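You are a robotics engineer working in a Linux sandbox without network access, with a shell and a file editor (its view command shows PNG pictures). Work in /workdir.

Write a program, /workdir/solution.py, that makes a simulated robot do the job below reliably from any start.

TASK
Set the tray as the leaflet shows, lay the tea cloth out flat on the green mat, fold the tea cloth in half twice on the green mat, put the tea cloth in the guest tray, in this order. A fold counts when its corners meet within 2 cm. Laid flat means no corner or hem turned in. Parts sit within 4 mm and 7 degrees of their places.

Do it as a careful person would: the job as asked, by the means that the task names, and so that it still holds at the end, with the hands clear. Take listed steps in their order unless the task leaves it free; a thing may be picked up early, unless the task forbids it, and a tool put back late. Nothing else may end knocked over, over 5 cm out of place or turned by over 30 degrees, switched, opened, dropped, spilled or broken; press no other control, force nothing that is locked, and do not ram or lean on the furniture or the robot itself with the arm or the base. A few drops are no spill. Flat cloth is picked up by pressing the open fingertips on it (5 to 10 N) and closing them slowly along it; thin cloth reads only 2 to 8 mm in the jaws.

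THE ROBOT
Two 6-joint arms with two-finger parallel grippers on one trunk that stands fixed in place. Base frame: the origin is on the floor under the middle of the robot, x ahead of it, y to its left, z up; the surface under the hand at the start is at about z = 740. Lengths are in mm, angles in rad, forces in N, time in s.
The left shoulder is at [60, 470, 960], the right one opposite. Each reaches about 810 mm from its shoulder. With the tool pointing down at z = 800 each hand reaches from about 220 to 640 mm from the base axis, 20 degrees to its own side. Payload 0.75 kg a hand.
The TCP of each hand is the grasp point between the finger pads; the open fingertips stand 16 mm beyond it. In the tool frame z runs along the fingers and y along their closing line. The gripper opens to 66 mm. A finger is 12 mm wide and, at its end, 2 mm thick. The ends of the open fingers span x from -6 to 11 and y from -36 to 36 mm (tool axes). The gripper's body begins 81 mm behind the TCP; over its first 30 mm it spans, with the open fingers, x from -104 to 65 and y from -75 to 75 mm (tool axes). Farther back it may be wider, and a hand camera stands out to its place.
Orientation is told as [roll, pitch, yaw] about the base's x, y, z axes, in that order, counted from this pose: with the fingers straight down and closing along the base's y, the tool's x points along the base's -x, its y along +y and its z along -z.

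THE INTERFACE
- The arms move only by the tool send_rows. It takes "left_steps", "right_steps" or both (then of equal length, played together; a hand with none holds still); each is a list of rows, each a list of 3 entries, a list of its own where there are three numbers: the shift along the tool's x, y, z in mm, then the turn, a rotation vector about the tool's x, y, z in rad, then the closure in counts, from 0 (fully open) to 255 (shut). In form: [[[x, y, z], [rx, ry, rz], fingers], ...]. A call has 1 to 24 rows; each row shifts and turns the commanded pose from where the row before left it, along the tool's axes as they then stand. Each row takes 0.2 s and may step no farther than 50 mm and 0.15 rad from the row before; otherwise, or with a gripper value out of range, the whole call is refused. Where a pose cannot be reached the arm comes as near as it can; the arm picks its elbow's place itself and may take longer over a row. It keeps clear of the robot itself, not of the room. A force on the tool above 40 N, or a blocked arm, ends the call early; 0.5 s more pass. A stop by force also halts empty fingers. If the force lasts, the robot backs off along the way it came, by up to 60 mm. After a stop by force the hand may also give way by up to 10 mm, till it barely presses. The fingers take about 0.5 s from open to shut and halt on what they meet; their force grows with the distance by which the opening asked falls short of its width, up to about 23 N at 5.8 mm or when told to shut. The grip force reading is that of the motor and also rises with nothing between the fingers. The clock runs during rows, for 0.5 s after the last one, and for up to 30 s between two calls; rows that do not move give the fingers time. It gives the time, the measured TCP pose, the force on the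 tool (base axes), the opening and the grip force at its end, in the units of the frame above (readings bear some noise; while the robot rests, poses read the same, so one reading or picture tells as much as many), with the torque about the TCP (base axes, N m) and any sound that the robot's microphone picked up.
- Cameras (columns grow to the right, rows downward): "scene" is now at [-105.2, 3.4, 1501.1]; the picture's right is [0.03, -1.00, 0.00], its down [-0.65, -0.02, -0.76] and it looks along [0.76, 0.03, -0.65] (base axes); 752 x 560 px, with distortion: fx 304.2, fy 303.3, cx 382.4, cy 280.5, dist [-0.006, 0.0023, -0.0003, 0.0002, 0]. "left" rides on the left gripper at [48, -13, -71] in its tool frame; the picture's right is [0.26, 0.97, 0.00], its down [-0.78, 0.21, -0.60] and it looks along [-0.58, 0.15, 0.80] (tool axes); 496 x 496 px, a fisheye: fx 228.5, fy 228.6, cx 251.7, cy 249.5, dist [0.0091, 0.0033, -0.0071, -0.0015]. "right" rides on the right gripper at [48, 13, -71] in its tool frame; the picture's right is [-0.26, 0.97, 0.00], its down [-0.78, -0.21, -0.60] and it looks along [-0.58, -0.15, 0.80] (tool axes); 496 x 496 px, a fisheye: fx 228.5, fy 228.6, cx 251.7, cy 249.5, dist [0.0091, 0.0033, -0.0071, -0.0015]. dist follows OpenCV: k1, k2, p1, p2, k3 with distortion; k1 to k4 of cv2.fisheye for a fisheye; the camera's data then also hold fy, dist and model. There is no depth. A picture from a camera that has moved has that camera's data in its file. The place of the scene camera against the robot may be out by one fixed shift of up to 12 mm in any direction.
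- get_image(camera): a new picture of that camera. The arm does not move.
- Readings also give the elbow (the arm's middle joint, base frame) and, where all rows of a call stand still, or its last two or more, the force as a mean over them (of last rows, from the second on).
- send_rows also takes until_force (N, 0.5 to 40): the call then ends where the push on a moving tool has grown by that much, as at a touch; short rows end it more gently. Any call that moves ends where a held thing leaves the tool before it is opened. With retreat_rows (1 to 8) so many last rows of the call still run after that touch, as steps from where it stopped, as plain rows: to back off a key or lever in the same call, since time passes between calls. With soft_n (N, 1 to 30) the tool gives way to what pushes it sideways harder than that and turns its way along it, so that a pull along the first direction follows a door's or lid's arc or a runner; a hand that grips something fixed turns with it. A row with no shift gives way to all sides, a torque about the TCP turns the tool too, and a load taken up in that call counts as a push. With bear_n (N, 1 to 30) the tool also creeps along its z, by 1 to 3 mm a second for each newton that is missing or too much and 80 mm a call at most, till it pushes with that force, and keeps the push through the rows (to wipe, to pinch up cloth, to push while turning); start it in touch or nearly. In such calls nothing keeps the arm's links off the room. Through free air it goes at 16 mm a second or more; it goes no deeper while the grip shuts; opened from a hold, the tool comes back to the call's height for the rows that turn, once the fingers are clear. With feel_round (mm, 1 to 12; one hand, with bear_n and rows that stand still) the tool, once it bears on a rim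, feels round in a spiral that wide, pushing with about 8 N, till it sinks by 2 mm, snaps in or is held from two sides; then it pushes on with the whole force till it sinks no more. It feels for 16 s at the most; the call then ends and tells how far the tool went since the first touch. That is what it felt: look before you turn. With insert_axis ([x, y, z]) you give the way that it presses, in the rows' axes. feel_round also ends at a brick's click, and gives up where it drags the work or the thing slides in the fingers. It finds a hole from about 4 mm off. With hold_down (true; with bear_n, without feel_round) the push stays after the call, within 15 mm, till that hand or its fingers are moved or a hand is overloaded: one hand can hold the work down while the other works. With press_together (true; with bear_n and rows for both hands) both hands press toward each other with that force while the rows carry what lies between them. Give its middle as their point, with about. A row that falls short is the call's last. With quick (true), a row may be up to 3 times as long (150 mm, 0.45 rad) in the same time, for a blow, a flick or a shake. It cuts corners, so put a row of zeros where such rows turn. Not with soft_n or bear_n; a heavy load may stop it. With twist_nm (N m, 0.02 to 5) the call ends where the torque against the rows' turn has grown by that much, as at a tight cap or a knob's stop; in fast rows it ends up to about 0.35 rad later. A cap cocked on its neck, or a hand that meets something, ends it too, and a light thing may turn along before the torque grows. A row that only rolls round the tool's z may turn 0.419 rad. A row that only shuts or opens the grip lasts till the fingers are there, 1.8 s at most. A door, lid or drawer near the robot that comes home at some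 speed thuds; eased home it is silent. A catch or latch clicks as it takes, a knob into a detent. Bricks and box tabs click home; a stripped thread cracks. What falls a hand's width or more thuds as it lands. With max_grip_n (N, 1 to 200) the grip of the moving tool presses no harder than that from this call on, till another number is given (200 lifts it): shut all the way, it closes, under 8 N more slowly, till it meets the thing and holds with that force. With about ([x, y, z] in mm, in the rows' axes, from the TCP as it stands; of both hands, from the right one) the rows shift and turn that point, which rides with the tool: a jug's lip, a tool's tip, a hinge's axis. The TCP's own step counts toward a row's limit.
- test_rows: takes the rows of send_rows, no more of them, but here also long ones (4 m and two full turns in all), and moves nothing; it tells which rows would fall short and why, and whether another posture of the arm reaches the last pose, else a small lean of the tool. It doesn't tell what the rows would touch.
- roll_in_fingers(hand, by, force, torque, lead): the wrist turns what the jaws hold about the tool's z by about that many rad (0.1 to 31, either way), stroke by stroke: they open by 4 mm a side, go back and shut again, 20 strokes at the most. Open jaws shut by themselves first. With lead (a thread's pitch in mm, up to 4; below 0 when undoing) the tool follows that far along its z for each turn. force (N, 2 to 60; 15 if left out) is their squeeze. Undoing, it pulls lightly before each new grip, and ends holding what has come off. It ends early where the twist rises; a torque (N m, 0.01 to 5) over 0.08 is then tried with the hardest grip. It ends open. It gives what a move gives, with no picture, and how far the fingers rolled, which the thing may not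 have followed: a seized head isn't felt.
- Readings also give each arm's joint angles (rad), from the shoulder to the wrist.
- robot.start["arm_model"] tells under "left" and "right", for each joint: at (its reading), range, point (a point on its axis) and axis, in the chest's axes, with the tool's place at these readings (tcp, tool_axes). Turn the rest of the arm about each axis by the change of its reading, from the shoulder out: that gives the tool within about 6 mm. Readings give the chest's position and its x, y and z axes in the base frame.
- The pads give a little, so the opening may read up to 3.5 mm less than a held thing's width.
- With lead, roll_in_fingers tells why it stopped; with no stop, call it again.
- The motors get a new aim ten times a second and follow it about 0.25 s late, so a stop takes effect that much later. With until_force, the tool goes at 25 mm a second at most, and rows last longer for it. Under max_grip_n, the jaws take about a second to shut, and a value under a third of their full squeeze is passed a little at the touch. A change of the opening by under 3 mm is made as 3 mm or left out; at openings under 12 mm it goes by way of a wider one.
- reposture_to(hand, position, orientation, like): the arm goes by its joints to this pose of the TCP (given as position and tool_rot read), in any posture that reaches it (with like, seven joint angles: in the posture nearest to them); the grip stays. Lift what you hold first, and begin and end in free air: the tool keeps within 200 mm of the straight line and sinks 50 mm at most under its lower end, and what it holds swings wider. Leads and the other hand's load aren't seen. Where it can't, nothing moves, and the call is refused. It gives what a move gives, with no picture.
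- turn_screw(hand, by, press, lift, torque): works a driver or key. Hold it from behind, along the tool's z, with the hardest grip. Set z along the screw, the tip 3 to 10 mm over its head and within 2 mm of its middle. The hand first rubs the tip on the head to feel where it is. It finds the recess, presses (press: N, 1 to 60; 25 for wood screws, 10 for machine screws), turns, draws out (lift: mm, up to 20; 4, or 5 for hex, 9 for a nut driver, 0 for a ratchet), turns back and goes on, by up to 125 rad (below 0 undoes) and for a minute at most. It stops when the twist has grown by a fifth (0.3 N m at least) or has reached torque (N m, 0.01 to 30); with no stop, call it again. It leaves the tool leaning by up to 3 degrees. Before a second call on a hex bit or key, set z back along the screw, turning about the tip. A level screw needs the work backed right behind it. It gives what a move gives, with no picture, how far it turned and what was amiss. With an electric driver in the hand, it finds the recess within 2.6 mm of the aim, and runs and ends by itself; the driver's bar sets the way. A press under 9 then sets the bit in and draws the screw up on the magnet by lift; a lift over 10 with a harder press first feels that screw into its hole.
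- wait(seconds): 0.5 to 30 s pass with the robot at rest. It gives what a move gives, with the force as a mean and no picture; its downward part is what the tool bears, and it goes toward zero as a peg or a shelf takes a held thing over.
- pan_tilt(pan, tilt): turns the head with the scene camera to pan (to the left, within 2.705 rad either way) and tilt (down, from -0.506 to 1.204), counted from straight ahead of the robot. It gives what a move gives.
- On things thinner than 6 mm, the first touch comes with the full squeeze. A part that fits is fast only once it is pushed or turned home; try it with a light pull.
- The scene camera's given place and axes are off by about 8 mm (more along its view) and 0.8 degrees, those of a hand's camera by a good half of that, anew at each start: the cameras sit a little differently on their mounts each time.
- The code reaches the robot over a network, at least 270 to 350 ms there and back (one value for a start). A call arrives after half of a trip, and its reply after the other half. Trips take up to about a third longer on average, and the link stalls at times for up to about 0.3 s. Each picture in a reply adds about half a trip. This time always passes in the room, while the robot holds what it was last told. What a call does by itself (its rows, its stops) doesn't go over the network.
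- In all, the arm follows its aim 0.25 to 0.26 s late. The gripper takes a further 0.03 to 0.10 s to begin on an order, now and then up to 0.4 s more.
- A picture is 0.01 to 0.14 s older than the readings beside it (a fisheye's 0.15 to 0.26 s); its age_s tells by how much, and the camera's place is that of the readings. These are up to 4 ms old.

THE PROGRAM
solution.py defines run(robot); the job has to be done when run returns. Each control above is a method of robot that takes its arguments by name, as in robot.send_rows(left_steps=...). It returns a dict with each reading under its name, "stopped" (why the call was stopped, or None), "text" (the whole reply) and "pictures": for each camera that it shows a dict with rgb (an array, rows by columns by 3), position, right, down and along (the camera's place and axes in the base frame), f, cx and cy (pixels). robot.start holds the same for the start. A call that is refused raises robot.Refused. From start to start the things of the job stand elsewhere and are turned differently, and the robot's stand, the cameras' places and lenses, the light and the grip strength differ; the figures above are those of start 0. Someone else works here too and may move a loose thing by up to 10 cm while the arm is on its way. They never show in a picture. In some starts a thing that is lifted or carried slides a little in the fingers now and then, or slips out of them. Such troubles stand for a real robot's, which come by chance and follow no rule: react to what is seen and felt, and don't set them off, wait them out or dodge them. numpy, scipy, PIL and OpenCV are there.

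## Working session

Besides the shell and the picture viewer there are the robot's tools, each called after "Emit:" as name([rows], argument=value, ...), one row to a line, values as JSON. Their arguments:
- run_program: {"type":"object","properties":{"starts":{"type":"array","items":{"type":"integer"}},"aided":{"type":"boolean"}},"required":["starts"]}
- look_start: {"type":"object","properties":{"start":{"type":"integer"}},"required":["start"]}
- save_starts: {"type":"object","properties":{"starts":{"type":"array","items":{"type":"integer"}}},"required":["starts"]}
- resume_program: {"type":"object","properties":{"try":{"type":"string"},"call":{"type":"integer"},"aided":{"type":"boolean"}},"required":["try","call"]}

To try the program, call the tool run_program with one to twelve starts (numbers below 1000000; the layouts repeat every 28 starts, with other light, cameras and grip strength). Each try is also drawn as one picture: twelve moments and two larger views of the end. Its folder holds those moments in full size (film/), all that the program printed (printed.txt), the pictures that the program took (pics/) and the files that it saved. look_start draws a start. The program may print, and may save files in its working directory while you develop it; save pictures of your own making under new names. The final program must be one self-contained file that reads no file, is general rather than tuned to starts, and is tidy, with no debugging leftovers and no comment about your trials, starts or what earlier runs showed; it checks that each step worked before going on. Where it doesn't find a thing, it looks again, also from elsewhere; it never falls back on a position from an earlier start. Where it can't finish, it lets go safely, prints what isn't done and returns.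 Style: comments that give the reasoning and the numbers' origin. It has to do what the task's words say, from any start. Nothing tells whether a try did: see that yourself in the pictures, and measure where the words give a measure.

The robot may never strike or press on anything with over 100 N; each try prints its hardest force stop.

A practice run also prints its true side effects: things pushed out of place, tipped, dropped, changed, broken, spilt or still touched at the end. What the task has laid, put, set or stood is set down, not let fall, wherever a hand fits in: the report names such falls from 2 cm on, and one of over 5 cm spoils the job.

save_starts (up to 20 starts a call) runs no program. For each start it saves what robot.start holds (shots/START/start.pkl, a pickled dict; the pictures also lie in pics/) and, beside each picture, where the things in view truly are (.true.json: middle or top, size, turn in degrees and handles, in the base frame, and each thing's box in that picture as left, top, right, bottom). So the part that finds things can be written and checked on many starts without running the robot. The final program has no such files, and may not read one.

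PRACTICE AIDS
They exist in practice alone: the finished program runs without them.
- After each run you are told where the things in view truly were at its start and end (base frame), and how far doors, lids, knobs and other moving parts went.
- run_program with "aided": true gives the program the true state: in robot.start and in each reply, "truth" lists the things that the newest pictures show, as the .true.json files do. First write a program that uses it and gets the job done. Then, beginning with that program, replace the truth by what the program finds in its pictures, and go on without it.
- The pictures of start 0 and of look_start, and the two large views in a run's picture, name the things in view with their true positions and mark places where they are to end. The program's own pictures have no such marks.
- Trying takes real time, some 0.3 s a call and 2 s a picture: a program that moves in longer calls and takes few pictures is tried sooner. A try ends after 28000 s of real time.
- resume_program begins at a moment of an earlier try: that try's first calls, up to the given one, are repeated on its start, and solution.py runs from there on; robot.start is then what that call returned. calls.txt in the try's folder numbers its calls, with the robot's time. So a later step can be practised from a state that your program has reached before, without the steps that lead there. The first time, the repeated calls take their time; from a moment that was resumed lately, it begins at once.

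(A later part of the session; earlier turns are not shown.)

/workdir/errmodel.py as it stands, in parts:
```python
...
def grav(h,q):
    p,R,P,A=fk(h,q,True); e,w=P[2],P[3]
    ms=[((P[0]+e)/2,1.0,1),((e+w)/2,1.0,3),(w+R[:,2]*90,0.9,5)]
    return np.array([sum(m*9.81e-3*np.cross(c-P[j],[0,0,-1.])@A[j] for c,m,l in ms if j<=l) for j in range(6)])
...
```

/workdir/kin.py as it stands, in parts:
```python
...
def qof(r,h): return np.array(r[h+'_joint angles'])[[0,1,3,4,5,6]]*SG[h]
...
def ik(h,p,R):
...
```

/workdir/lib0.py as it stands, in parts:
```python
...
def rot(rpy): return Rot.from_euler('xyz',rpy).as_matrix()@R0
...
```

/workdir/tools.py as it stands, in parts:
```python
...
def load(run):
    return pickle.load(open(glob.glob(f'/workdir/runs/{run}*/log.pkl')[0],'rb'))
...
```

View /workdir/v/a.png

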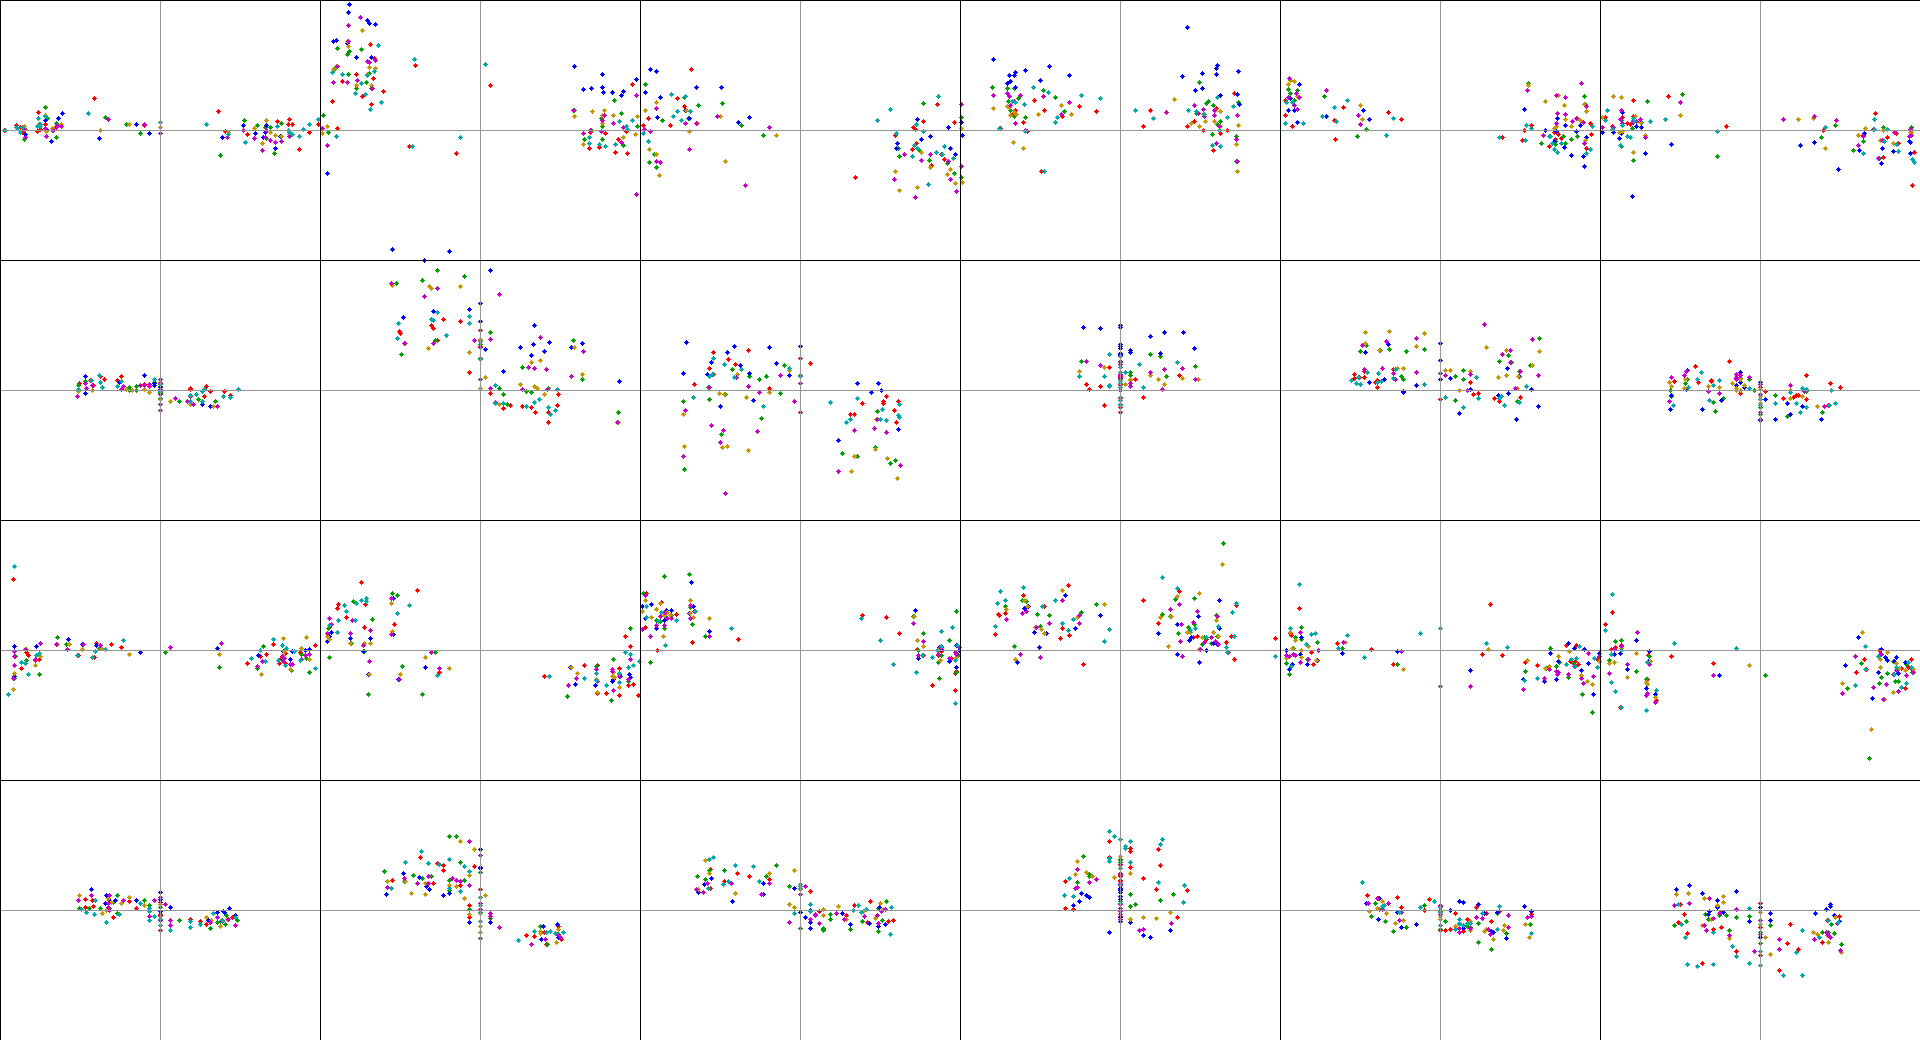

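```bash
cd /workdir; cat > fric2.py <<'E'
from tools import *; from kin import *; from errmodel import grav; from lib0 import rot
from scipy.optimize import least_squares
np.set_printoptions(precision=1,suppress=True,linewidth=220)
for s in (0,1,7,14,20,22):
    L=pickle.load(open(f'runs/005_start{s}/log.pkl','rb'))
    for h in ('left','right'):
        p0=np.array(L[0][2][h+'_position']); S=[(np.array(a[h][0],float),a[h][1],qof(r,h)) for n,a,r in L if n=='rows' and h in a]
        S=[x for k,x in enumerate(S) if k==0 or np.linalg.norm(x[0]-S[k-1][0])>.01]
        # direction at the end of each straight move
        D=[]
        for k in range(1,len(S)):
            (pa,Ra,_),(pb,Rb,m)=S[k-1],S[k]; n=np.linalg.norm(pb-pa); f=max(0,1-25/n)
            qa=ik(h,pa+(pb-pa)*f,Ra@Rot.from_rotvec(f*Rot.from_matrix(Ra.T@Rb).as_rotvec()).as_matrix())
            dq=ik(h,pb,Rb)-qa; D.append((pb,Rb,m,np.sign(dq),abs(dq)>[.01,.03,.02,.02,.012,.02],grav(h,m)))
        def res(x,raw=False):
            Rd=Rot.from_rotvec(x[3:6]).as_matrix(); o=[]
            for p,R,m,d,ok,g in D:
                q=ik(h,p0+x[:3]+Rd@(p-p0),Rd@R); o.append(np.where(ok,(m-q)*1e3-x[6:12]*g+x[12:18]*d,np.nan))
            return np.array(o) if raw else np.r_[np.nan_to_num(o).ravel(),x[6:12]/2]
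        o=least_squares(res,np.zeros(18),x_scale=[1]*3+[.003]*3+[1]*12,loss='soft_l1',f_scale=2); x=o.x
        Rc=Rot.from_rotvec(x[3:6]).as_matrix()@rot(L[0][2][h+'_tool_rot'])
        print(s,h[0],'dp',x[:3],'cmd rot mrad',Rot.from_matrix(Rc@rot([0,0,0]).T).as_rotvec()*1e3,'read',np.array(L[0][2][h+'_tool_rot'])*1e3,'g',x[[7,8,10]],'d',x[12:],'rms',np.nanstd(res(x,True),0))
E
python3 fric2.py
```

```text
0 l dp [0.9 0.1 3.3] cmd rot mrad [-0.4  0.  -1.7] read [ 5. 10. -2.] g [1.7 1.6 0.8] d [ 1.5 13.7  6.7  4.4  3.4  4.3] rms [2.3 2.9 5.5 4.1 3.  4.9]
0 r dp [ 1.2  2.  12.1] cmd rot mrad [ 9.7 -0.9  5.2] read [-14.   9.   5.] g [2.1 3.3 3.4] d [ 1.4 14.1  8.   2.2  3.4  2.9] rms [5.8 3.8 6.3 3.  5.1 7. ]
1 l dp [ 1.3 -0.5  6.2] cmd rot mrad [-0.2  1.1 -0.9] read [ 5. 14. -2.] g [ 2.3  1.5 -1.7] d [ 1.7 16.2 11.7  2.   5.8  3.5] rms [13.4 20.8 17.5  3.4 10.4  5.1]
1 r dp [-0.  -0.9  6.7] cmd rot mrad [ 0.9 -2.6  6.8] read [-16.   7.   5.] g [1.6 2.3 2.1] d [1.9 9.8 8.2 3.7 3.7 2. ] rms [3.1 5.5 6.1 7.5 4.9 4.8]
7 l dp [2.6 0.5 7.4] cmd rot mrad [-5.6 10.4  1.1] read [-23.  19.   2.] g [ 2.1  2.4 -4.3] d [ 1.7 14.3 11.1  4.6  6.5  3.4] rms [13.1 21.5 17.2  3.1 10.6  4.3]
7 r dp [ 0.5  1.5 12. ] cmd rot mrad [12.  -5.7  3.8] read [-12.  12.   5.] g [ 2.7  3.4 -0.5] d [ 2.5 11.8  7.7  4.5  3.2  1.8] rms [1.8 2.7 3.4 0.1 3.7 4.2]
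14 l dp [ 0.2 -0.4  6.5] cmd rot mrad [ 3.7  4.2 -1.9] read [10. 12. -2.] g [ 2.5  1.1 -6.6] d [ 1.7 15.9 10.6  2.4  6.2  2.9] rms [13.9 21.2 16.7  3.1 10.6  3.8]
14 r dp [-1.8 -1.9 10.6] cmd rot mrad [ 5.4 -4.6  5.5] read [-16.   7.   5.] g [ 3.1  1.4 -0.6] d [ 2.5 12.3  6.8  1.9  4.3  3.6] rms [2.7 3.2 3.5 2.2 3.4 4.2]
20 l dp [ 1.5 -1.   7.3] cmd rot mrad [ 6.  -2.2 -6.8] read [ 7. 11. -2.] g [ 2.4  1.2 -5.7] d [ 2.1 16.6  7.8  4.4  3.4  3.4] rms [13.2 21.2 18.   2.9  9.9  3.2]
20 r dp [-0.1 -0.   8.4] cmd rot mrad [ 6.9 -2.9  6.4] read [-12.   9.   5.] g [2.1 2.3 5.8] d [ 3.  11.8  6.1  3.4  4.2  2.6] rms [1.9 2.  2.5 4.8 3.  4.7]
22 l dp [1.2 0.1 4.3] cmd rot mrad [ 0.7 -3.  -1.8] read [ 6. 12. -2.] g [2.3 0.9 5.5] d [ 2.  14.1  7.6  4.4  4.   3.7] rms [1.7 3.2 4.  2.3 3.  3. ]
22 r dp [ 0.3 -0.6 14.1] cmd rot mrad [12.1 -1.6  3.3] read [-17.   7.   4.] g [2.3 3.8 0.3] d [ 1.1 13.9  8.5  2.5  3.6  2. ] rms [7.  3.5 5.6 3.1 5.9 9.2]
```

```bash
mkdir -p /workdir/src; cd /workdir; cat > src/10_geometry.py <<'E'
import cv2
import numpy as np
from scipy.optimize import least_squares
from scipy.spatial.transform import Rotation

HANDS = ("left", "right")
SIDE = {"left": 1.0, "right": -1.0}
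UP = np.array([0.0, 0.0, 1.0])
TABLE = 740.0                       # top of the table and of the mat


class Trouble(Exception):
    """A step could not be done; the text says which."""


# ---------------------------------------------------------------- geometry

def unit(v):
    v = np.asarray(v, float)
    return v / (np.linalg.norm(v, axis=-1, keepdims=True) + 1e-12)


def norm(v):
    return np.linalg.norm(v, axis=-1)


def at(xy, z):
    """The point(s) xy at height z."""
    xy = np.asarray(xy, float)[..., :2]
    return np.concatenate([xy, np.broadcast_to(np.asarray(z, float), xy.shape[:-1])[..., None]], -1)


def heading(angle):
    return np.stack([np.cos(angle), np.sin(angle)], -1)


def bearing(v):
    return np.arctan2(v[..., 1], v[..., 0])


def wrap(angle, period=2 * np.pi):
    return (angle + period / 2) % period - period / 2


def turn(vector):
    return cv2.Rodrigues(np.asarray(vector, float))[0]


def turn_of(matrix):
    return Rotation.from_matrix(matrix).as_rotvec()


def about_z(a):
    c, s = np.cos(a), np.sin(a)
    return np.array([[c, -s, 0], [s, c, 0], [0, 0, 1.0]])


def about_y(a):
    c, s = np.cos(a), np.sin(a)
    return np.array([[c, 0, s], [0, 1.0, 0], [-s, 0, c]])


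def tool_axes(yaw, tilt=0.0, toward=None):
    """Tool axes: fingers down, the hand camera looking along yaw, then the fingers
    swung by tilt toward the bearing `toward` (yaw itself if left out)."""
    toward = yaw if toward is None else toward
    swing = turn(tilt * np.array([np.sin(toward), -np.cos(toward), 0.0]))
    return swing @ about_z(yaw) @ np.diag([-1.0, 1.0, -1.0])


def rectangle(place, size):
    """Corners, counter-clockwise from the near right, of a rectangle at (x, y, yaw)."""
    signs = np.array([[-1, -1], [1, -1], [1, 1], [-1, 1]]) * np.asarray(size) / 2
    return place[:2] + signs @ about_z(place[2])[:2, :2].T


def local(place, points):
    """Points in the axes of a thing at (x, y, yaw)."""
    return (np.asarray(points, float)[..., :2] - place[:2]) @ about_z(place[2])[:2, :2]


def world(place, points):
    return np.asarray(points, float) @ about_z(place[2])[:2, :2].T + place[:2]


# -------------------------------------------------------------- kinematics
# Lengths are those of robot.start["arm_model"] with all joints at zero. The
# reading's third joint is fixed and left out; the left arm's roll joints count
# the other way round.

SHOULDER = {"left": np.array([60.0, 470.0, 960.0]), "right": np.array([60.0, -470.0, 960.0])}
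JOINT_SIGN = {"left": np.array([-1.0, 1, 1, -1, 1, -1]), "right": np.ones(6)}
UPPER_ARM = np.array([59.6, 0.0, 300.0])
FOREARM = 300.0
HAND = 199.7
# The joints' ranges less a margin; the elbow and the wrist also stay clear of straight.
JOINT_LOW = np.array([-2.9, -1.7, 0.47, -2.9, 0.2, -2.9])
JOINT_HIGH = np.array([2.9, 1.17, 3.0, 2.9, 2.1, 2.9])


def forward(hand, q):
    """TCP, tool axes, elbow and wrist at joint angles q."""
    upper = about_z(q[0]) @ about_y(q[1])
    fore = upper @ about_y(q[2])
    axes = fore @ about_z(q[3]) @ about_y(q[4]) @ about_z(q[5])
    elbow = SHOULDER[hand] + upper @ UPPER_ARM
    wrist = elbow + FOREARM * fore[:, 2]
    return wrist + HAND * axes[:, 2], axes, elbow, wrist


def inverse(hand, position, axes):
    """Elbow-up joint angles for a pose, or None beyond the arm's length."""
    w = position - HAND * axes[:, 2] - SHOULDER[hand]
    a, kink = norm(UPPER_ARM), np.arctan2(UPPER_ARM[0], UPPER_ARM[2])
    cosine = (w @ w - a * a - FOREARM ** 2) / (2 * a * FOREARM)
    if abs(cosine) > 1:
        return None
    bend = np.arccos(cosine)
    q0 = np.arctan2(w[1], w[0])
    q1 = (np.arctan2(norm(w[:2]), w[2]) - kink
          - np.arctan2(FOREARM * np.sin(bend), a + FOREARM * cosine))
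    q2 = bend + kink
    m = (about_z(q0) @ about_y(q1 + q2)).T @ axes
    return np.array([q0, q1, q2, np.arctan2(m[1, 2], m[0, 2]),
                     np.arccos(np.clip(m[2, 2], -1, 1)), np.arctan2(m[2, 1], -m[2, 0])])


def camera_mount(hand):
    """Nominal place and axes (right, down, along) of a hand camera in its tool frame."""
    s = SIDE[hand]
    along = unit([-0.5767, 0.1528 * s, 0.8025])
    right = np.array([0.256 * s, 0.9667, 0.0])
    right = unit(right - along * (right @ along))
    return np.array([48.0, -12.7 * s, -70.7]), np.stack([right, np.cross(along, right), along], 1)


MOUNT = {hand: camera_mount(hand) for hand in HANDS}

E
cat > src/20_pictures.py <<'E'

# ---------------------------------------------------------------- pictures

def sample(image, pixels):
    """Image values at any array of (column, row) positions; zero outside."""
    pixels = np.asarray(pixels, np.float32)
    flat = pixels.reshape(-1, 2)
    padded = np.concatenate([flat, np.zeros((-len(flat) % 500 or 500, 2), np.float32)]).reshape(-1, 500, 2)
    values = cv2.remap(image, padded[..., 0], padded[..., 1], cv2.INTER_LINEAR)
    return values.reshape(-1, *image.shape[2:])[:len(flat)].reshape(*pixels.shape[:-1], *image.shape[2:])


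class View:
    """A picture with its lens. position and axes begin as the robot gives them and
    are then replaced by the calibrated ones."""

    def __init__(self, name, shot):
        self.name, self.shot = name, shot
        self.image = cv2.GaussianBlur(np.asarray(shot["rgb"], np.float32), (0, 0), 0.7)
        self.position = self.given_position = np.array(shot["position"], float)
        axes = np.stack([shot["right"], shot["down"], shot["along"]], 1)
        self.axes = self.given_axes = turn(turn_of(axes))
        self.centre = np.array([shot["cx"], shot["cy"]])
        self.focal = np.array([shot["f"], shot.get("fy", shot["f"])])
        self.fisheye = shot.get("model") == "fisheye"
        self.k = np.array(shot.get("dist", np.zeros(5)), float)
        if name in HANDS:
            shift, mount = MOUNT[name]
            tool = self.axes @ mount.T
            self.joints = inverse(name, self.position - tool @ shift, tool)

    def _stretch(self, t):
        """Radial factor of the lens at angle (fisheye) or tangent t."""
        k, t2 = self.k, t * t
        if self.fisheye:
            return 1 + t2 * (k[0] + t2 * (k[1] + t2 * (k[2] + t2 * k[3])))
        return 1 + t2 * (k[0] + t2 * (k[1] + t2 * k[4]))

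    def project(self, points):
        p = (np.asarray(points, float) - self.position) @ self.axes
        r = norm(p[..., :2]) + 1e-9
        t = np.minimum(np.arctan2(r, p[..., 2]), 1.4)
        t = t if self.fisheye else np.minimum(np.tan(t), 2.5)
        return self.centre + self.focal * p[..., :2] * (t * self._stretch(t) / r)[..., None]

    def rays(self, pixels):
        """Unit rays through pixels, in the camera's axes."""
        p = (np.asarray(pixels, float) - self.centre) / self.focal
        r = norm(p) + 1e-9
        t = r
        for _ in range(5):
            t = r / self._stretch(t)
        t = t if self.fisheye else np.arctan(t)
        return at(p * (np.sin(t) / r)[..., None], np.cos(t))

    def on_plane(self, pixels, z):
        rays = self.rays(pixels) @ self.axes.T
        return self.position + rays * ((z - self.position[2]) / np.minimum(rays[..., 2], -1e-3))[..., None]

    def colours(self, points):
        return sample(self.image, self.project(points))


class Plan:
    """A view redrawn from straight above on the level plane z; rows run along x."""

    def __init__(self, view, centre, size, z, scale):
        self.scale = scale
        self.origin = np.asarray(centre, float)[:2] - np.asarray(size) / 2
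        rows, columns = (np.broadcast_to(size, 2) / scale).astype(int)
        self.grid = self.origin + scale * np.moveaxis(np.mgrid[:rows, :columns], 0, -1)
        self.image = view.colours(at(self.grid, z))

    def blobs(self, mask, least_area):
        """Outlines (mm) of the mask's patches of at least that many mm2, largest first."""
        found = cv2.findContours(mask.astype(np.uint8), cv2.RETR_EXTERNAL, cv2.CHAIN_APPROX_NONE)[0]
        found = [c for c in found if cv2.contourArea(c) * self.scale ** 2 >= least_area]
        found.sort(key=cv2.contourArea, reverse=True)
        return [self.origin + self.scale * c[:, 0, ::-1] for c in found]


def area(outline):
    return cv2.contourArea(np.asarray(outline, np.float32))


def opened(mask, size):
    kernel = cv2.getStructuringElement(cv2.MORPH_ELLIPSE, (size, size))
    return cv2.morphologyEx(mask.astype(np.uint8), cv2.MORPH_OPEN, kernel) > 0


def closed(mask, size):
    kernel = cv2.getStructuringElement(cv2.MORPH_ELLIPSE, (size, size))
    return cv2.morphologyEx(mask.astype(np.uint8), cv2.MORPH_CLOSE, kernel) > 0


# Surfaces are told apart by a = log(G/R) and b = log(B/G), which shadows and exposure
# leave alone. Their usual (a, b): mat (0.17, -0.40), table (-0.11, -0.30), wood (-0.40,
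# -0.70), cloth (0.15, 0.30). The limits lie between these and allow for colour casts.

def chroma(image):
    logs = np.log(image + 3.0)
    return logs[..., 1] - logs[..., 0], logs[..., 2] - logs[..., 1]


def is_mat(image):
    a, b = chroma(image)
    return (a > 0.06) & (a < 0.3) & (b < -0.22) & (image[..., 1] > 30)


def is_table(image):
    a, b = chroma(image)
    return (a < -0.02) & (a > -0.21) & (b < -0.15) & (b > -0.46) & (image[..., 0] > 70)


def is_wood(image):
    a, b = chroma(image)
    return (a < -0.24) & (b < -0.42) & (image[..., 0] > 45)


def is_finger(image):
    return image.max(-1) < 42


def is_lit(image):
    return image.max(-1) > 60


def border(image, inside, outside, gap=4):
    """Sub-pixel points where one kind of surface gives way to another, with outward normals."""
    found = cv2.findContours(opened(inside(image), 3).astype(np.uint8), cv2.RETR_LIST, cv2.CHAIN_APPROX_NONE)[0]
    found = [c[:, 0].astype(float) for c in found if len(c) > 60]
    if not found:
        return np.zeros((0, 2)), np.zeros((0, 2))
    points = np.concatenate([c[::2] for c in found])
    along = np.concatenate([(np.roll(c, -4, 0) - np.roll(c, 4, 0))[::2] for c in found])
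    normals = unit(along[:, ::-1] * [-1, 1])
    steps = np.arange(-gap, gap + 1.01, 0.5)
    cuts = sample(image, points[:, None] + steps[:, None] * normals[:, None])
    clean = inside(cuts[:, :2]).all(1) & outside(cuts[:, -2:]).all(1)
    points, normals, cuts = points[clean], normals[clean], cuts[clean]
    change = cuts[:, -1] - cuts[:, 0]
    share = np.einsum("nsk,nk->ns", cuts - cuts[:, :1], change) / (change ** 2).sum(1)[:, None]
    offsets = steps[-1] - 0.5 * (np.clip(share, 0, 1).sum(1) - 0.5)
    return points + offsets[:, None] * normals, normals

E
cat > src/30_calibration.py <<'E'

# ------------------------------------------------------------- calibration
# The readings are off by degrees, but in a steady way: each joint has an offset, each
# arm's foot and each camera a small shift. These are fitted at the start, together with
# the places of mat and tray, so that the edges of mat, tray and fingertips fall where
# the pictures show them. All later work is done in the frame that results.

MAT_SIZE = np.array([380.0, 400.0])
TRAY_SIZE = np.array([300.0, 206.0])
TRAY_TOP = TABLE + 16.0
# A fingertip's outline in the tool frame, with y counted outward from its pad: the
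# tip's two corners, a point up its back and one up its pad. Triangulated from hand
# pictures at several openings; the finger on the camera's side comes first.
FINGERTIP = np.array([
    [[8.43, 0.48, 17.97], [-1.24, 0.02, 16.33], [13.38, 12.06, -7.6], [-12.37, 3.21, -11.6]],
    [[8.45, 0.11, 16.77], [-1.44, -0.07, 16.35], [12.49, 14.37, -7.6], [-11.76, 2.85, -11.6]]])
TIP = np.array([3.5, 0.0, 16.5])    # the middle between the fingertips

# What is fitted, and how far (mm, rad) it is expected to lie from the given value.
ARM_SPREAD = np.r_[0.02, 0.02, 0.02, 0.05, 0.05, 0.06,     # joint offsets
                   5, 5, 4, 0.005, 0.005,                  # the foot's shift and lean
                   4, 4, 4, 0.005, 0.005, 0.005]           # the camera on its mount
SPREAD = {"left": ARM_SPREAD, "right": ARM_SPREAD, "scene": np.r_[9, 9, 9, 0.01, 0.01, 0.01],
          "mat": np.r_[40, 40, 0.1], "tray": np.r_[40, 40, 0.1]}


class Calibration:
    def __init__(self, mat, tray):
        self.guess = {name: np.zeros(len(spread)) for name, spread in SPREAD.items()}
        self.guess.update(mat=np.array(mat, float), tray=np.array(tray, float))
        self.value = {name: guess.copy() for name, guess in self.guess.items()}
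        self.sightings = []

    def tool(self, hand, q):
        """True TCP and tool axes at read joint angles."""
        x = self.value[hand]
        position, axes = forward(hand, q + x[:6])[:2]
        lean = turn([x[9], x[10], 0])
        return SHOULDER[hand] + x[6:9] + lean @ (position - SHOULDER[hand]), lean @ axes

    def joints(self, hand, position, axes):
        """The joint readings at which the tool truly has this pose; None if out of reach."""
        x = self.value[hand]
        back = turn([x[9], x[10], 0]).T
        q = inverse(hand, SHOULDER[hand] + back @ (position - SHOULDER[hand] - x[6:9]), back @ axes)
        if q is None or (q - x[:6] < JOINT_LOW).any() or (q - x[:6] > JOINT_HIGH).any():
            return None
        return q - x[:6]

    def mount(self, hand):
        x = self.value[hand]
        return MOUNT[hand][0] + x[11:14], turn(x[14:17]) @ MOUNT[hand][1]

    def place(self, view):
        """Give a view its true position and axes."""
        if view.name in HANDS:
            view.tcp, view.tool = self.tool(view.name, view.joints)
            shift, axes = self.mount(view.name)
            view.position, view.axes = view.tcp + view.tool @ shift, view.tool @ axes
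        else:
            x = self.value["scene"]
            view.position, view.axes = view.given_position + x[:3], turn(x[3:]) @ view.given_axes
        return view

    def _edges(self, kind, view):
        """The model's edges as (from, to), each with its surface on the left as seen."""
        if kind == "fingers":
            lines = []
            for s in (1.0, -1.0):
                near, far, back, pad = (FINGERTIP[int(s == SIDE[view.name])] + [0, view.opening / 2, 0]) * [1, s, 1]
                lines += [np.array(line)[::int(s)] for line in ((back, near), (near, far), (far, pad))]
            return view.tcp + np.array(lines) @ view.tool.T
        corners = rectangle(self.value[kind], MAT_SIZE if kind == "mat" else TRAY_SIZE)
        lines = at(np.stack([corners, np.roll(corners, -1, 0)], 1), TABLE)
        if kind == "mat":
            return lines[[0, 2, 3]]     # the leaflet may stand on the far edge
        facing = np.cross(lines[:, 1] - lines[:, 0], view.position - lines[:, 0])[:, 2] < 0
        lines[~facing, :, 2] = TRAY_TOP
        return lines

    def add(self, view):
        kinds = [("mat", is_mat, is_table, 4), ("tray", is_wood, is_table, 4)]
        if view.name in HANDS:
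            kinds.append(("fingers", is_finger, is_lit, 3))
        for kind, inside, outside, gap in kinds:
            pixels, normals = border(view.image, inside, outside, gap)
            rays = view.rays(pixels)
            self.sightings.append((view, kind, rays, unit(view.rays(pixels + normals) - rays)))

    def _match(self, sighting, gate):
        """The border points within gate (rad) of a model edge that runs their way, and which."""
        view, kind, rays, normals = sighting
        lines = self._edges(kind, self.place(view)) - view.position
        planes = unit(np.cross(lines[:, 0], lines[:, 1]))
        seen = rays @ view.axes.T
        across = np.cross(planes[None], seen[:, None])
        span = lines[:, 1] - lines[:, 0]
        share = -(across * lines[:, 0]).sum(-1) / ((across * span).sum(-1) + 1e-12)
        ahead = ((lines[:, 0] + share[..., None] * span) * seen[:, None]).sum(-1) > 0
        margin = 0.12 if kind == "fingers" else 0.04
        fits = ahead & (abs(share - 0.5) < 0.5 - margin) & (normals @ view.axes.T @ planes.T > 0.85)
        miss = np.where(fits, abs(seen @ planes.T), np.inf)
        good = miss.min(1) < gate
        return view, kind, rays[good], miss.argmin(1)[good]

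    def _misses(self, match):
        view, kind, rays, which = match
        lines = self._edges(kind, self.place(view)) - view.position
        return (rays @ view.axes.T * unit(np.cross(lines[:, 0], lines[:, 1]))[which]).sum(1)

    def solve(self, gates=(0.2, 0.12, 0.06, 0.03, 0.015, 0.008, 0.006, 0.006)):
        """Gauss-Newton with a gate that narrows. Returns the number of points that fit,
        by camera and kind."""
        first = dict(zip(SPREAD, np.cumsum([0] + [len(s) for s in SPREAD.values()])))
        spread = np.concatenate(list(SPREAD.values()))
        for gate in gates:
            # Other wood lies near the tray, so it is matched only once the mat has been.
            matches = [self._match(s, gate) for s in self.sightings if s[1] != "tray" or gate < 0.1]
            matches = [m for m in matches if len(m[3]) > 5]
            for _ in range(2):
                normal = np.eye(len(spread))
                slope = np.concatenate([self.value[n] - self.guess[n] for n in SPREAD]) / spread
                for match in matches:
                    miss = self._misses(match)
                    jacobian = np.zeros((len(miss), len(spread)))
                    for name in (match[0].name, match[1]):
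                        for i, step in enumerate(SPREAD.get(name, ())):
                            self.value[name][i] += 1e-3 * step
                            jacobian[:, first[name] + i] = (self._misses(match) - miss) / 1e-3
                            self.value[name][i] -= 1e-3 * step
                    # Points along one edge share their errors: an edge counts as 10 points at most.
                    counts = np.bincount(match[3])[match[3]]
                    weight = np.minimum(1, 10 / counts) / ((gate / 3) ** 2 + miss ** 2)
                    normal += jacobian.T @ (weight[:, None] * jacobian)
                    slope += jacobian.T @ (weight * miss)
                change = -np.linalg.solve(normal, slope) * spread
                for name in SPREAD:
                    self.value[name] += change[first[name]:first[name] + len(SPREAD[name])]
        fitted = {}
        for view, kind, rays, _ in matches:
            fitted[view.name, kind] = fitted.get((view.name, kind), 0) + len(rays)
        return fitted


def box_of(outline):
    """Place (x, y, yaw within 45 degrees) and size of the smallest rectangle round an outline."""
    centre, size, angle = cv2.minAreaRect(np.asarray(outline, np.float32))
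    yaw = wrap(np.radians(angle), np.pi / 2)
    swapped = abs(wrap(np.radians(angle) - yaw, np.pi)) > 1
    return np.r_[centre, yaw], np.array(size[::-1] if swapped else size)


def find_mat_and_tray(scene):
    """Rough places of mat and tray in a scene picture; None for what is not there."""
    plan = Plan(scene, (500, 0), (700, 1500), TABLE, 3.0)
    mat = tray = None
    for outline in plan.blobs(opened(is_mat(plan.image), 5), 0.5 * MAT_SIZE.prod())[:1]:
        mat, size = box_of(outline)
        mat[:2] = world(mat, (MAT_SIZE - size) / 2)     # measured from the near right corner
    least = 0.25
    for outline in plan.blobs(opened(is_wood(plan.image), 5), 0.6 * TRAY_SIZE.prod()):
        place, size = box_of(outline)
        if size[1] > size[0]:
            place[2], size = wrap(place[2] + np.pi / 2, np.pi), size[::-1]
        misfit = abs(np.log(size / TRAY_SIZE)).max()
        if misfit < least:
            tray, least = place, misfit
    return mat, tray

E
cat > dev.py <<'E'
import sys,glob,pickle,numpy as np
def build(mods=None):
    fs=sorted(glob.glob('/workdir/src/*.py'))
    return ''.join(open(f).read() for f in fs if mods is None or int(f.split('/')[-1][:2])<=mods)
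def ns(mods=None):
    import types
    m=types.ModuleType('sol'); sys.modules['sol']=m; exec(compile(build(mods),'sol','exec'),m.__dict__); return m
E
cat > t_cal.py <<'E'
from dev import *; import time
S=ns(); np.set_printoptions(precision=1,suppress=True,linewidth=220)
for s in (0,1,7,14,20,22):
    L=pickle.load(open(f'runs/005_start{s}/log.pkl','rb')); T={t['name']:t for t in L[3][2]['truth']}
    sc=S.View('scene',L[3][2]['pictures']['scene']); mat,tray=S.find_mat_and_tray(sc)
    cal=S.Calibration(mat,tray); cal.add(sc); V={'left':[],'right':[]}
    for i,(n,a,r) in enumerate(L):
        if n=='pic' and a!='scene' and L[i-1][2][a+'_grip_width']>65:
            v=S.View(a,r['pictures'][a]); v.opening=L[i-1][2][a+'_grip_width']; V[a].append(v)
    for h in V:
        for v in V[h][1:40:3]: cal.add(v)
    t=time.time(); f=cal.solve()
    print(s,'rough',mat*[1,1,57],tray*[1,1,57],'fit',cal.value['mat']*[1,1,57]-T['green mat']['top']*np.array([1,1,0]),(cal.value['tray']-cal.value['mat'])*[1,1,57],round(time.time()-t,1),list(f.values()))
    for h in V:
        x=cal.value[h]; print('  ',h,np.degrees(x[:6]),x[6:9],x[9:11]*1e3,x[11:14],np.degrees(x[14:]))
        test=S.Calibration(mat,tray); test.value=cal.value; 
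        for v in V[h]: test.add(v)
        acc={}
        for sg in test.sightings:
            m=test._match(sg,.02)
            if len(m[3])>5:
                r=test._misses(m)*228
                for k in np.unique(m[3]):
                    if (m[3]==k).sum()>5: acc.setdefault((m[1][0],int(k)),[]).append(np.median(r[m[3]==k]))
        print('      ',' '.join('%s%d %.1f/%.1f'%(*k,np.mean(v),np.std(v)) for k,v in sorted(acc.items())))
E
python3 t_cal.py
```

```text
0 rough [475.  35.   0.] [ 482.5 -304.6    0.6] fit [-6.1 -0.7 -0.1] [  -6.1 -329.4   -0.1] 2.6 [129, 135, 2128, 696, 1069, 2096, 1411, 1251]
   left [-0.2  0.2  0.2  0.1  0.5 -1.9] [-2.   1.7 -1.2] [-7.3 -3.7] [ 2.3 -5.4 -2.3] [-0.1 -0.2  0.4]
       f0 0.0/0.2 f1 -0.1/0.1 f2 0.1/0.0 f3 0.0/0.0 f4 -0.1/0.0 f5 0.1/0.1 m0 0.1/0.1 m1 0.1/0.2 m2 0.1/0.1 t0 0.1/0.3 t1 0.1/0.2 t2 0.1/0.3 t3 -0.3/0.7
   right [-0.3  0.8 -0.1  0.7  2.8 -5.3] [ 2.4 -0.1  1.2] [ 3.9 -8.8] [-5.7 -0.9  3.7] [-0.4  0.1  0.2]
       f0 -0.0/0.1 f1 0.1/0.2 f2 -0.1/0.1 f3 -0.3/0.5 f4 0.0/0.3 f5 -0.1/0.1 m0 -0.0/0.1 m1 0.0/0.2 m2 0.0/0.3 t0 -0.4/0.7 t1 -0.1/0.2 t2 -0.2/0.5 t3 -0.5/1.0
1 rough [475.1 -59.9   0.5] [ 481.5 -399.     0. ] fit [ 1.7 -1.6 -0.3] [  -6.7 -329.4    0. ] 2.6 [150, 140, 2081, 600, 1196, 2645, 1868, 1126]
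   left [-1.7  0.7 -1.3  3.8 -1.4 -1.3] [-5.9  0.2 -2.3] [-2.4  1.5] [ 0.4  2.  -2.4] [-0.4 -0.2 -0.3]
       f0 0.1/0.1 f1 -0.2/0.1 f2 0.1/0.1 f3 0.0/0.0 f4 -0.1/0.0 f5 0.1/0.0 m0 -0.1/0.2 m1 -0.0/0.1 m2 0.0/0.2 t0 -0.2/0.4 t1 -0.2/0.3 t2 -0.0/0.2 t3 0.1/0.2
   right [-0.8 -0.2  0.1  1.4  1.4 -0.1] [5.2 1.5 4.3] [-2.   8.3] [-0.6 -0.3  0.6] [ 0.1 -0.3 -0.6]
       f0 -0.0/0.1 f1 0.0/0.1 f2 -0.1/0.1 f3 -0.7/0.6 f4 0.1/0.4 f5 -0.1/0.1 m0 -0.0/0.2 m1 0.9/1.2 m2 -0.0/0.3 t0 -0.2/0.4 t1 0.1/0.2 t2 -0.1/0.5 t3 -0.2/0.9
7 rough [547. -73.   0.] [ 552.  -418.5    0. ] fit [-5.5 -2.2 -0.3] [  -6.8 -329.1   -0.1] 2.6 [134, 122, 2192, 549, 1176, 2707, 1924, 1285]
   left [ 0.4  0.3 -0.5 -2.1  2.4  4.8] [ 2.9  2.3 -1.4] [-10.2   2.3] [ 0.5 -3.9 -1. ] [-0.2 -0.2 -0.1]
       f0 0.0/0.2 f1 -0.1/0.1 f2 0.0/0.1 f3 0.0/0.1 f4 -0.0/0.0 f5 0.0/0.1 m0 -0.1/0.2 m1 -0.0/0.2 m2 -0.0/0.2 t0 -0.1/0.2 t1 -0.0/0.2 t2 -0.1/0.2 t3 -0.0/0.4
   right [-0.3  0.3  0.1  0.1  2.2 -1.6] [-0.3  0.4  2.5] [-3.6 -3.3] [-0.1 -1.7  8. ] [-0.1 -0.1  0.2]
       f0 0.0/0.1 f1 -0.1/0.1 f2 0.0/0.0 f3 -0.3/0.5 f4 -0.1/0.1 f5 0.0/0.0 m0 0.0/0.1 m1 -0.1/0.2 m2 0.0/0.2 t0 -0.1/0.3 t1 0.1/0.1 t2 -0.1/0.5 t3 -0.0/0.6
14 rough [465.9 -70.4   0.9] [ 473.9 -410.2    0.6] fit [-1.4  0.4  0.1] [  -4.4 -329.     0. ] 2.6 [197, 164, 2588, 722, 1145, 2670, 1850, 1221]
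   left [ 0.1  0.1  0.  -0.1  0.2  0.5] [-2.1  0.  -1.2] [-2.7 -2.2] [ 4.  -1.4 -4.3] [ 0.4 -0.1  0.2]
       f0 -0.0/0.4 f1 -0.0/0.0 f2 0.0/0.0 f3 -0.0/0.0 f4 0.0/0.0 f5 -0.0/0.1 m0 -0.2/0.1 m1 0.1/0.1 m2 -0.0/0.1 t0 -0.1/0.2 t1 -0.1/0.1 t2 -0.1/0.2 t3 -0.0/0.2
   right [ 0.3 -0.2  0.2 -0.8 -0.  -1.4] [0.5 0.1 2.9] [-3.   5.3] [-8.3  3.4  3. ] [ 0.1 -0.2 -0.1]
       f0 -0.0/0.0 f1 -0.0/0.0 f2 0.0/0.0 f3 -0.4/0.5 f4 0.1/0.1 f5 -0.1/0.1 m0 -0.0/0.2 m1 -0.1/0.1 m2 0.0/0.2 t0 -0.2/0.3 t1 0.1/0.1 t2 -0.1/0.5 t3 0.0/0.8
20 rough [478. -61.   0.] [ 480.  -400.5    0. ] fit [3.4 1.6 0.3] [  -3.2 -329.4   -0. ] 2.5 [155, 130, 2525, 583, 1098, 2627, 1725, 1236]
   left [ 0.2  0.1 -0.2  0.2  1.1  1.9] [ 2.7  0.2 -1.2] [-3.5 -1.3] [ 3.  -1.7 -8.5] [ 0.3  0.2 -0.2]
       f0 -0.0/0.2 f1 0.1/0.1 f2 -0.1/0.1 f3 -0.0/0.1 f4 0.0/0.1 f5 -0.1/0.1 m0 -0.1/0.1 m1 -0.0/0.1 m2 -0.0/0.2 t0 0.0/0.3 t1 -0.2/0.1 t2 -0.3/0.3 t3 -0.1/0.3
   right [ 1.1 -0.3  0.5 -2.4 -2.7 -0.4] [-1.3  1.8  3.6] [-3.1  4.6] [-1.5 -0.2  1.7] [-0.1  0.2  0.2]
       f0 0.0/0.1 f1 0.0/0.1 f2 -0.0/0.1 f3 -0.2/0.4 f4 0.1/0.1 f5 -0.1/0.1 m0 -0.0/0.2 m1 -0.0/0.1 m2 0.0/0.2 t0 -0.1/0.4 t1 0.1/0.2 t2 -0.0/0.5 t3 0.1/0.8
22 rough [469.  26.   0.] [ 469.5 -318.     0. ] fit [ 0.4  0.3 -0. ] [  -5.3 -329.3   -0. ] 2.6 [149, 129, 2773, 704, 1156, 2445, 1687, 1113]
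   left [-0.5  0.1  0.2  1.7 -0.  -0.3] [ 1.1 -0.3 -1.5] [-7.5 -1.5] [ 3.5 -1.3 -4.7] [ 0.1  0.6 -0.2]
       f0 -0.0/0.2 f1 -0.0/0.1 f2 0.0/0.1 f3 0.0/0.1 f4 -0.0/0.1 f5 0.0/0.1 m0 0.1/0.2 m1 -0.0/0.2 m2 0.1/0.2 t0 0.2/0.3 t1 0.2/0.2 t2 -0.1/0.4 t3 -0.3/0.6
   right [ 0.3  0.1 -0.6 -0.8 -0.3 -1.2] [-2.  -0.2  0.5] [3.1 4.9] [ 3.6 -1.1 -0.4] [0.1 0.1 0. ]
       f0 0.0/0.0 f1 -0.0/0.1 f2 0.0/0.1 f3 -0.2/0.4 f4 -0.0/0.1 f5 0.0/0.0 m0 -0.0/0.2 m1 0.0/0.1 m2 0.1/0.2 t0 -0.1/0.5 t1 -0.0/0.1 t2 -0.1/0.4 t3 -0.0/0.7
```

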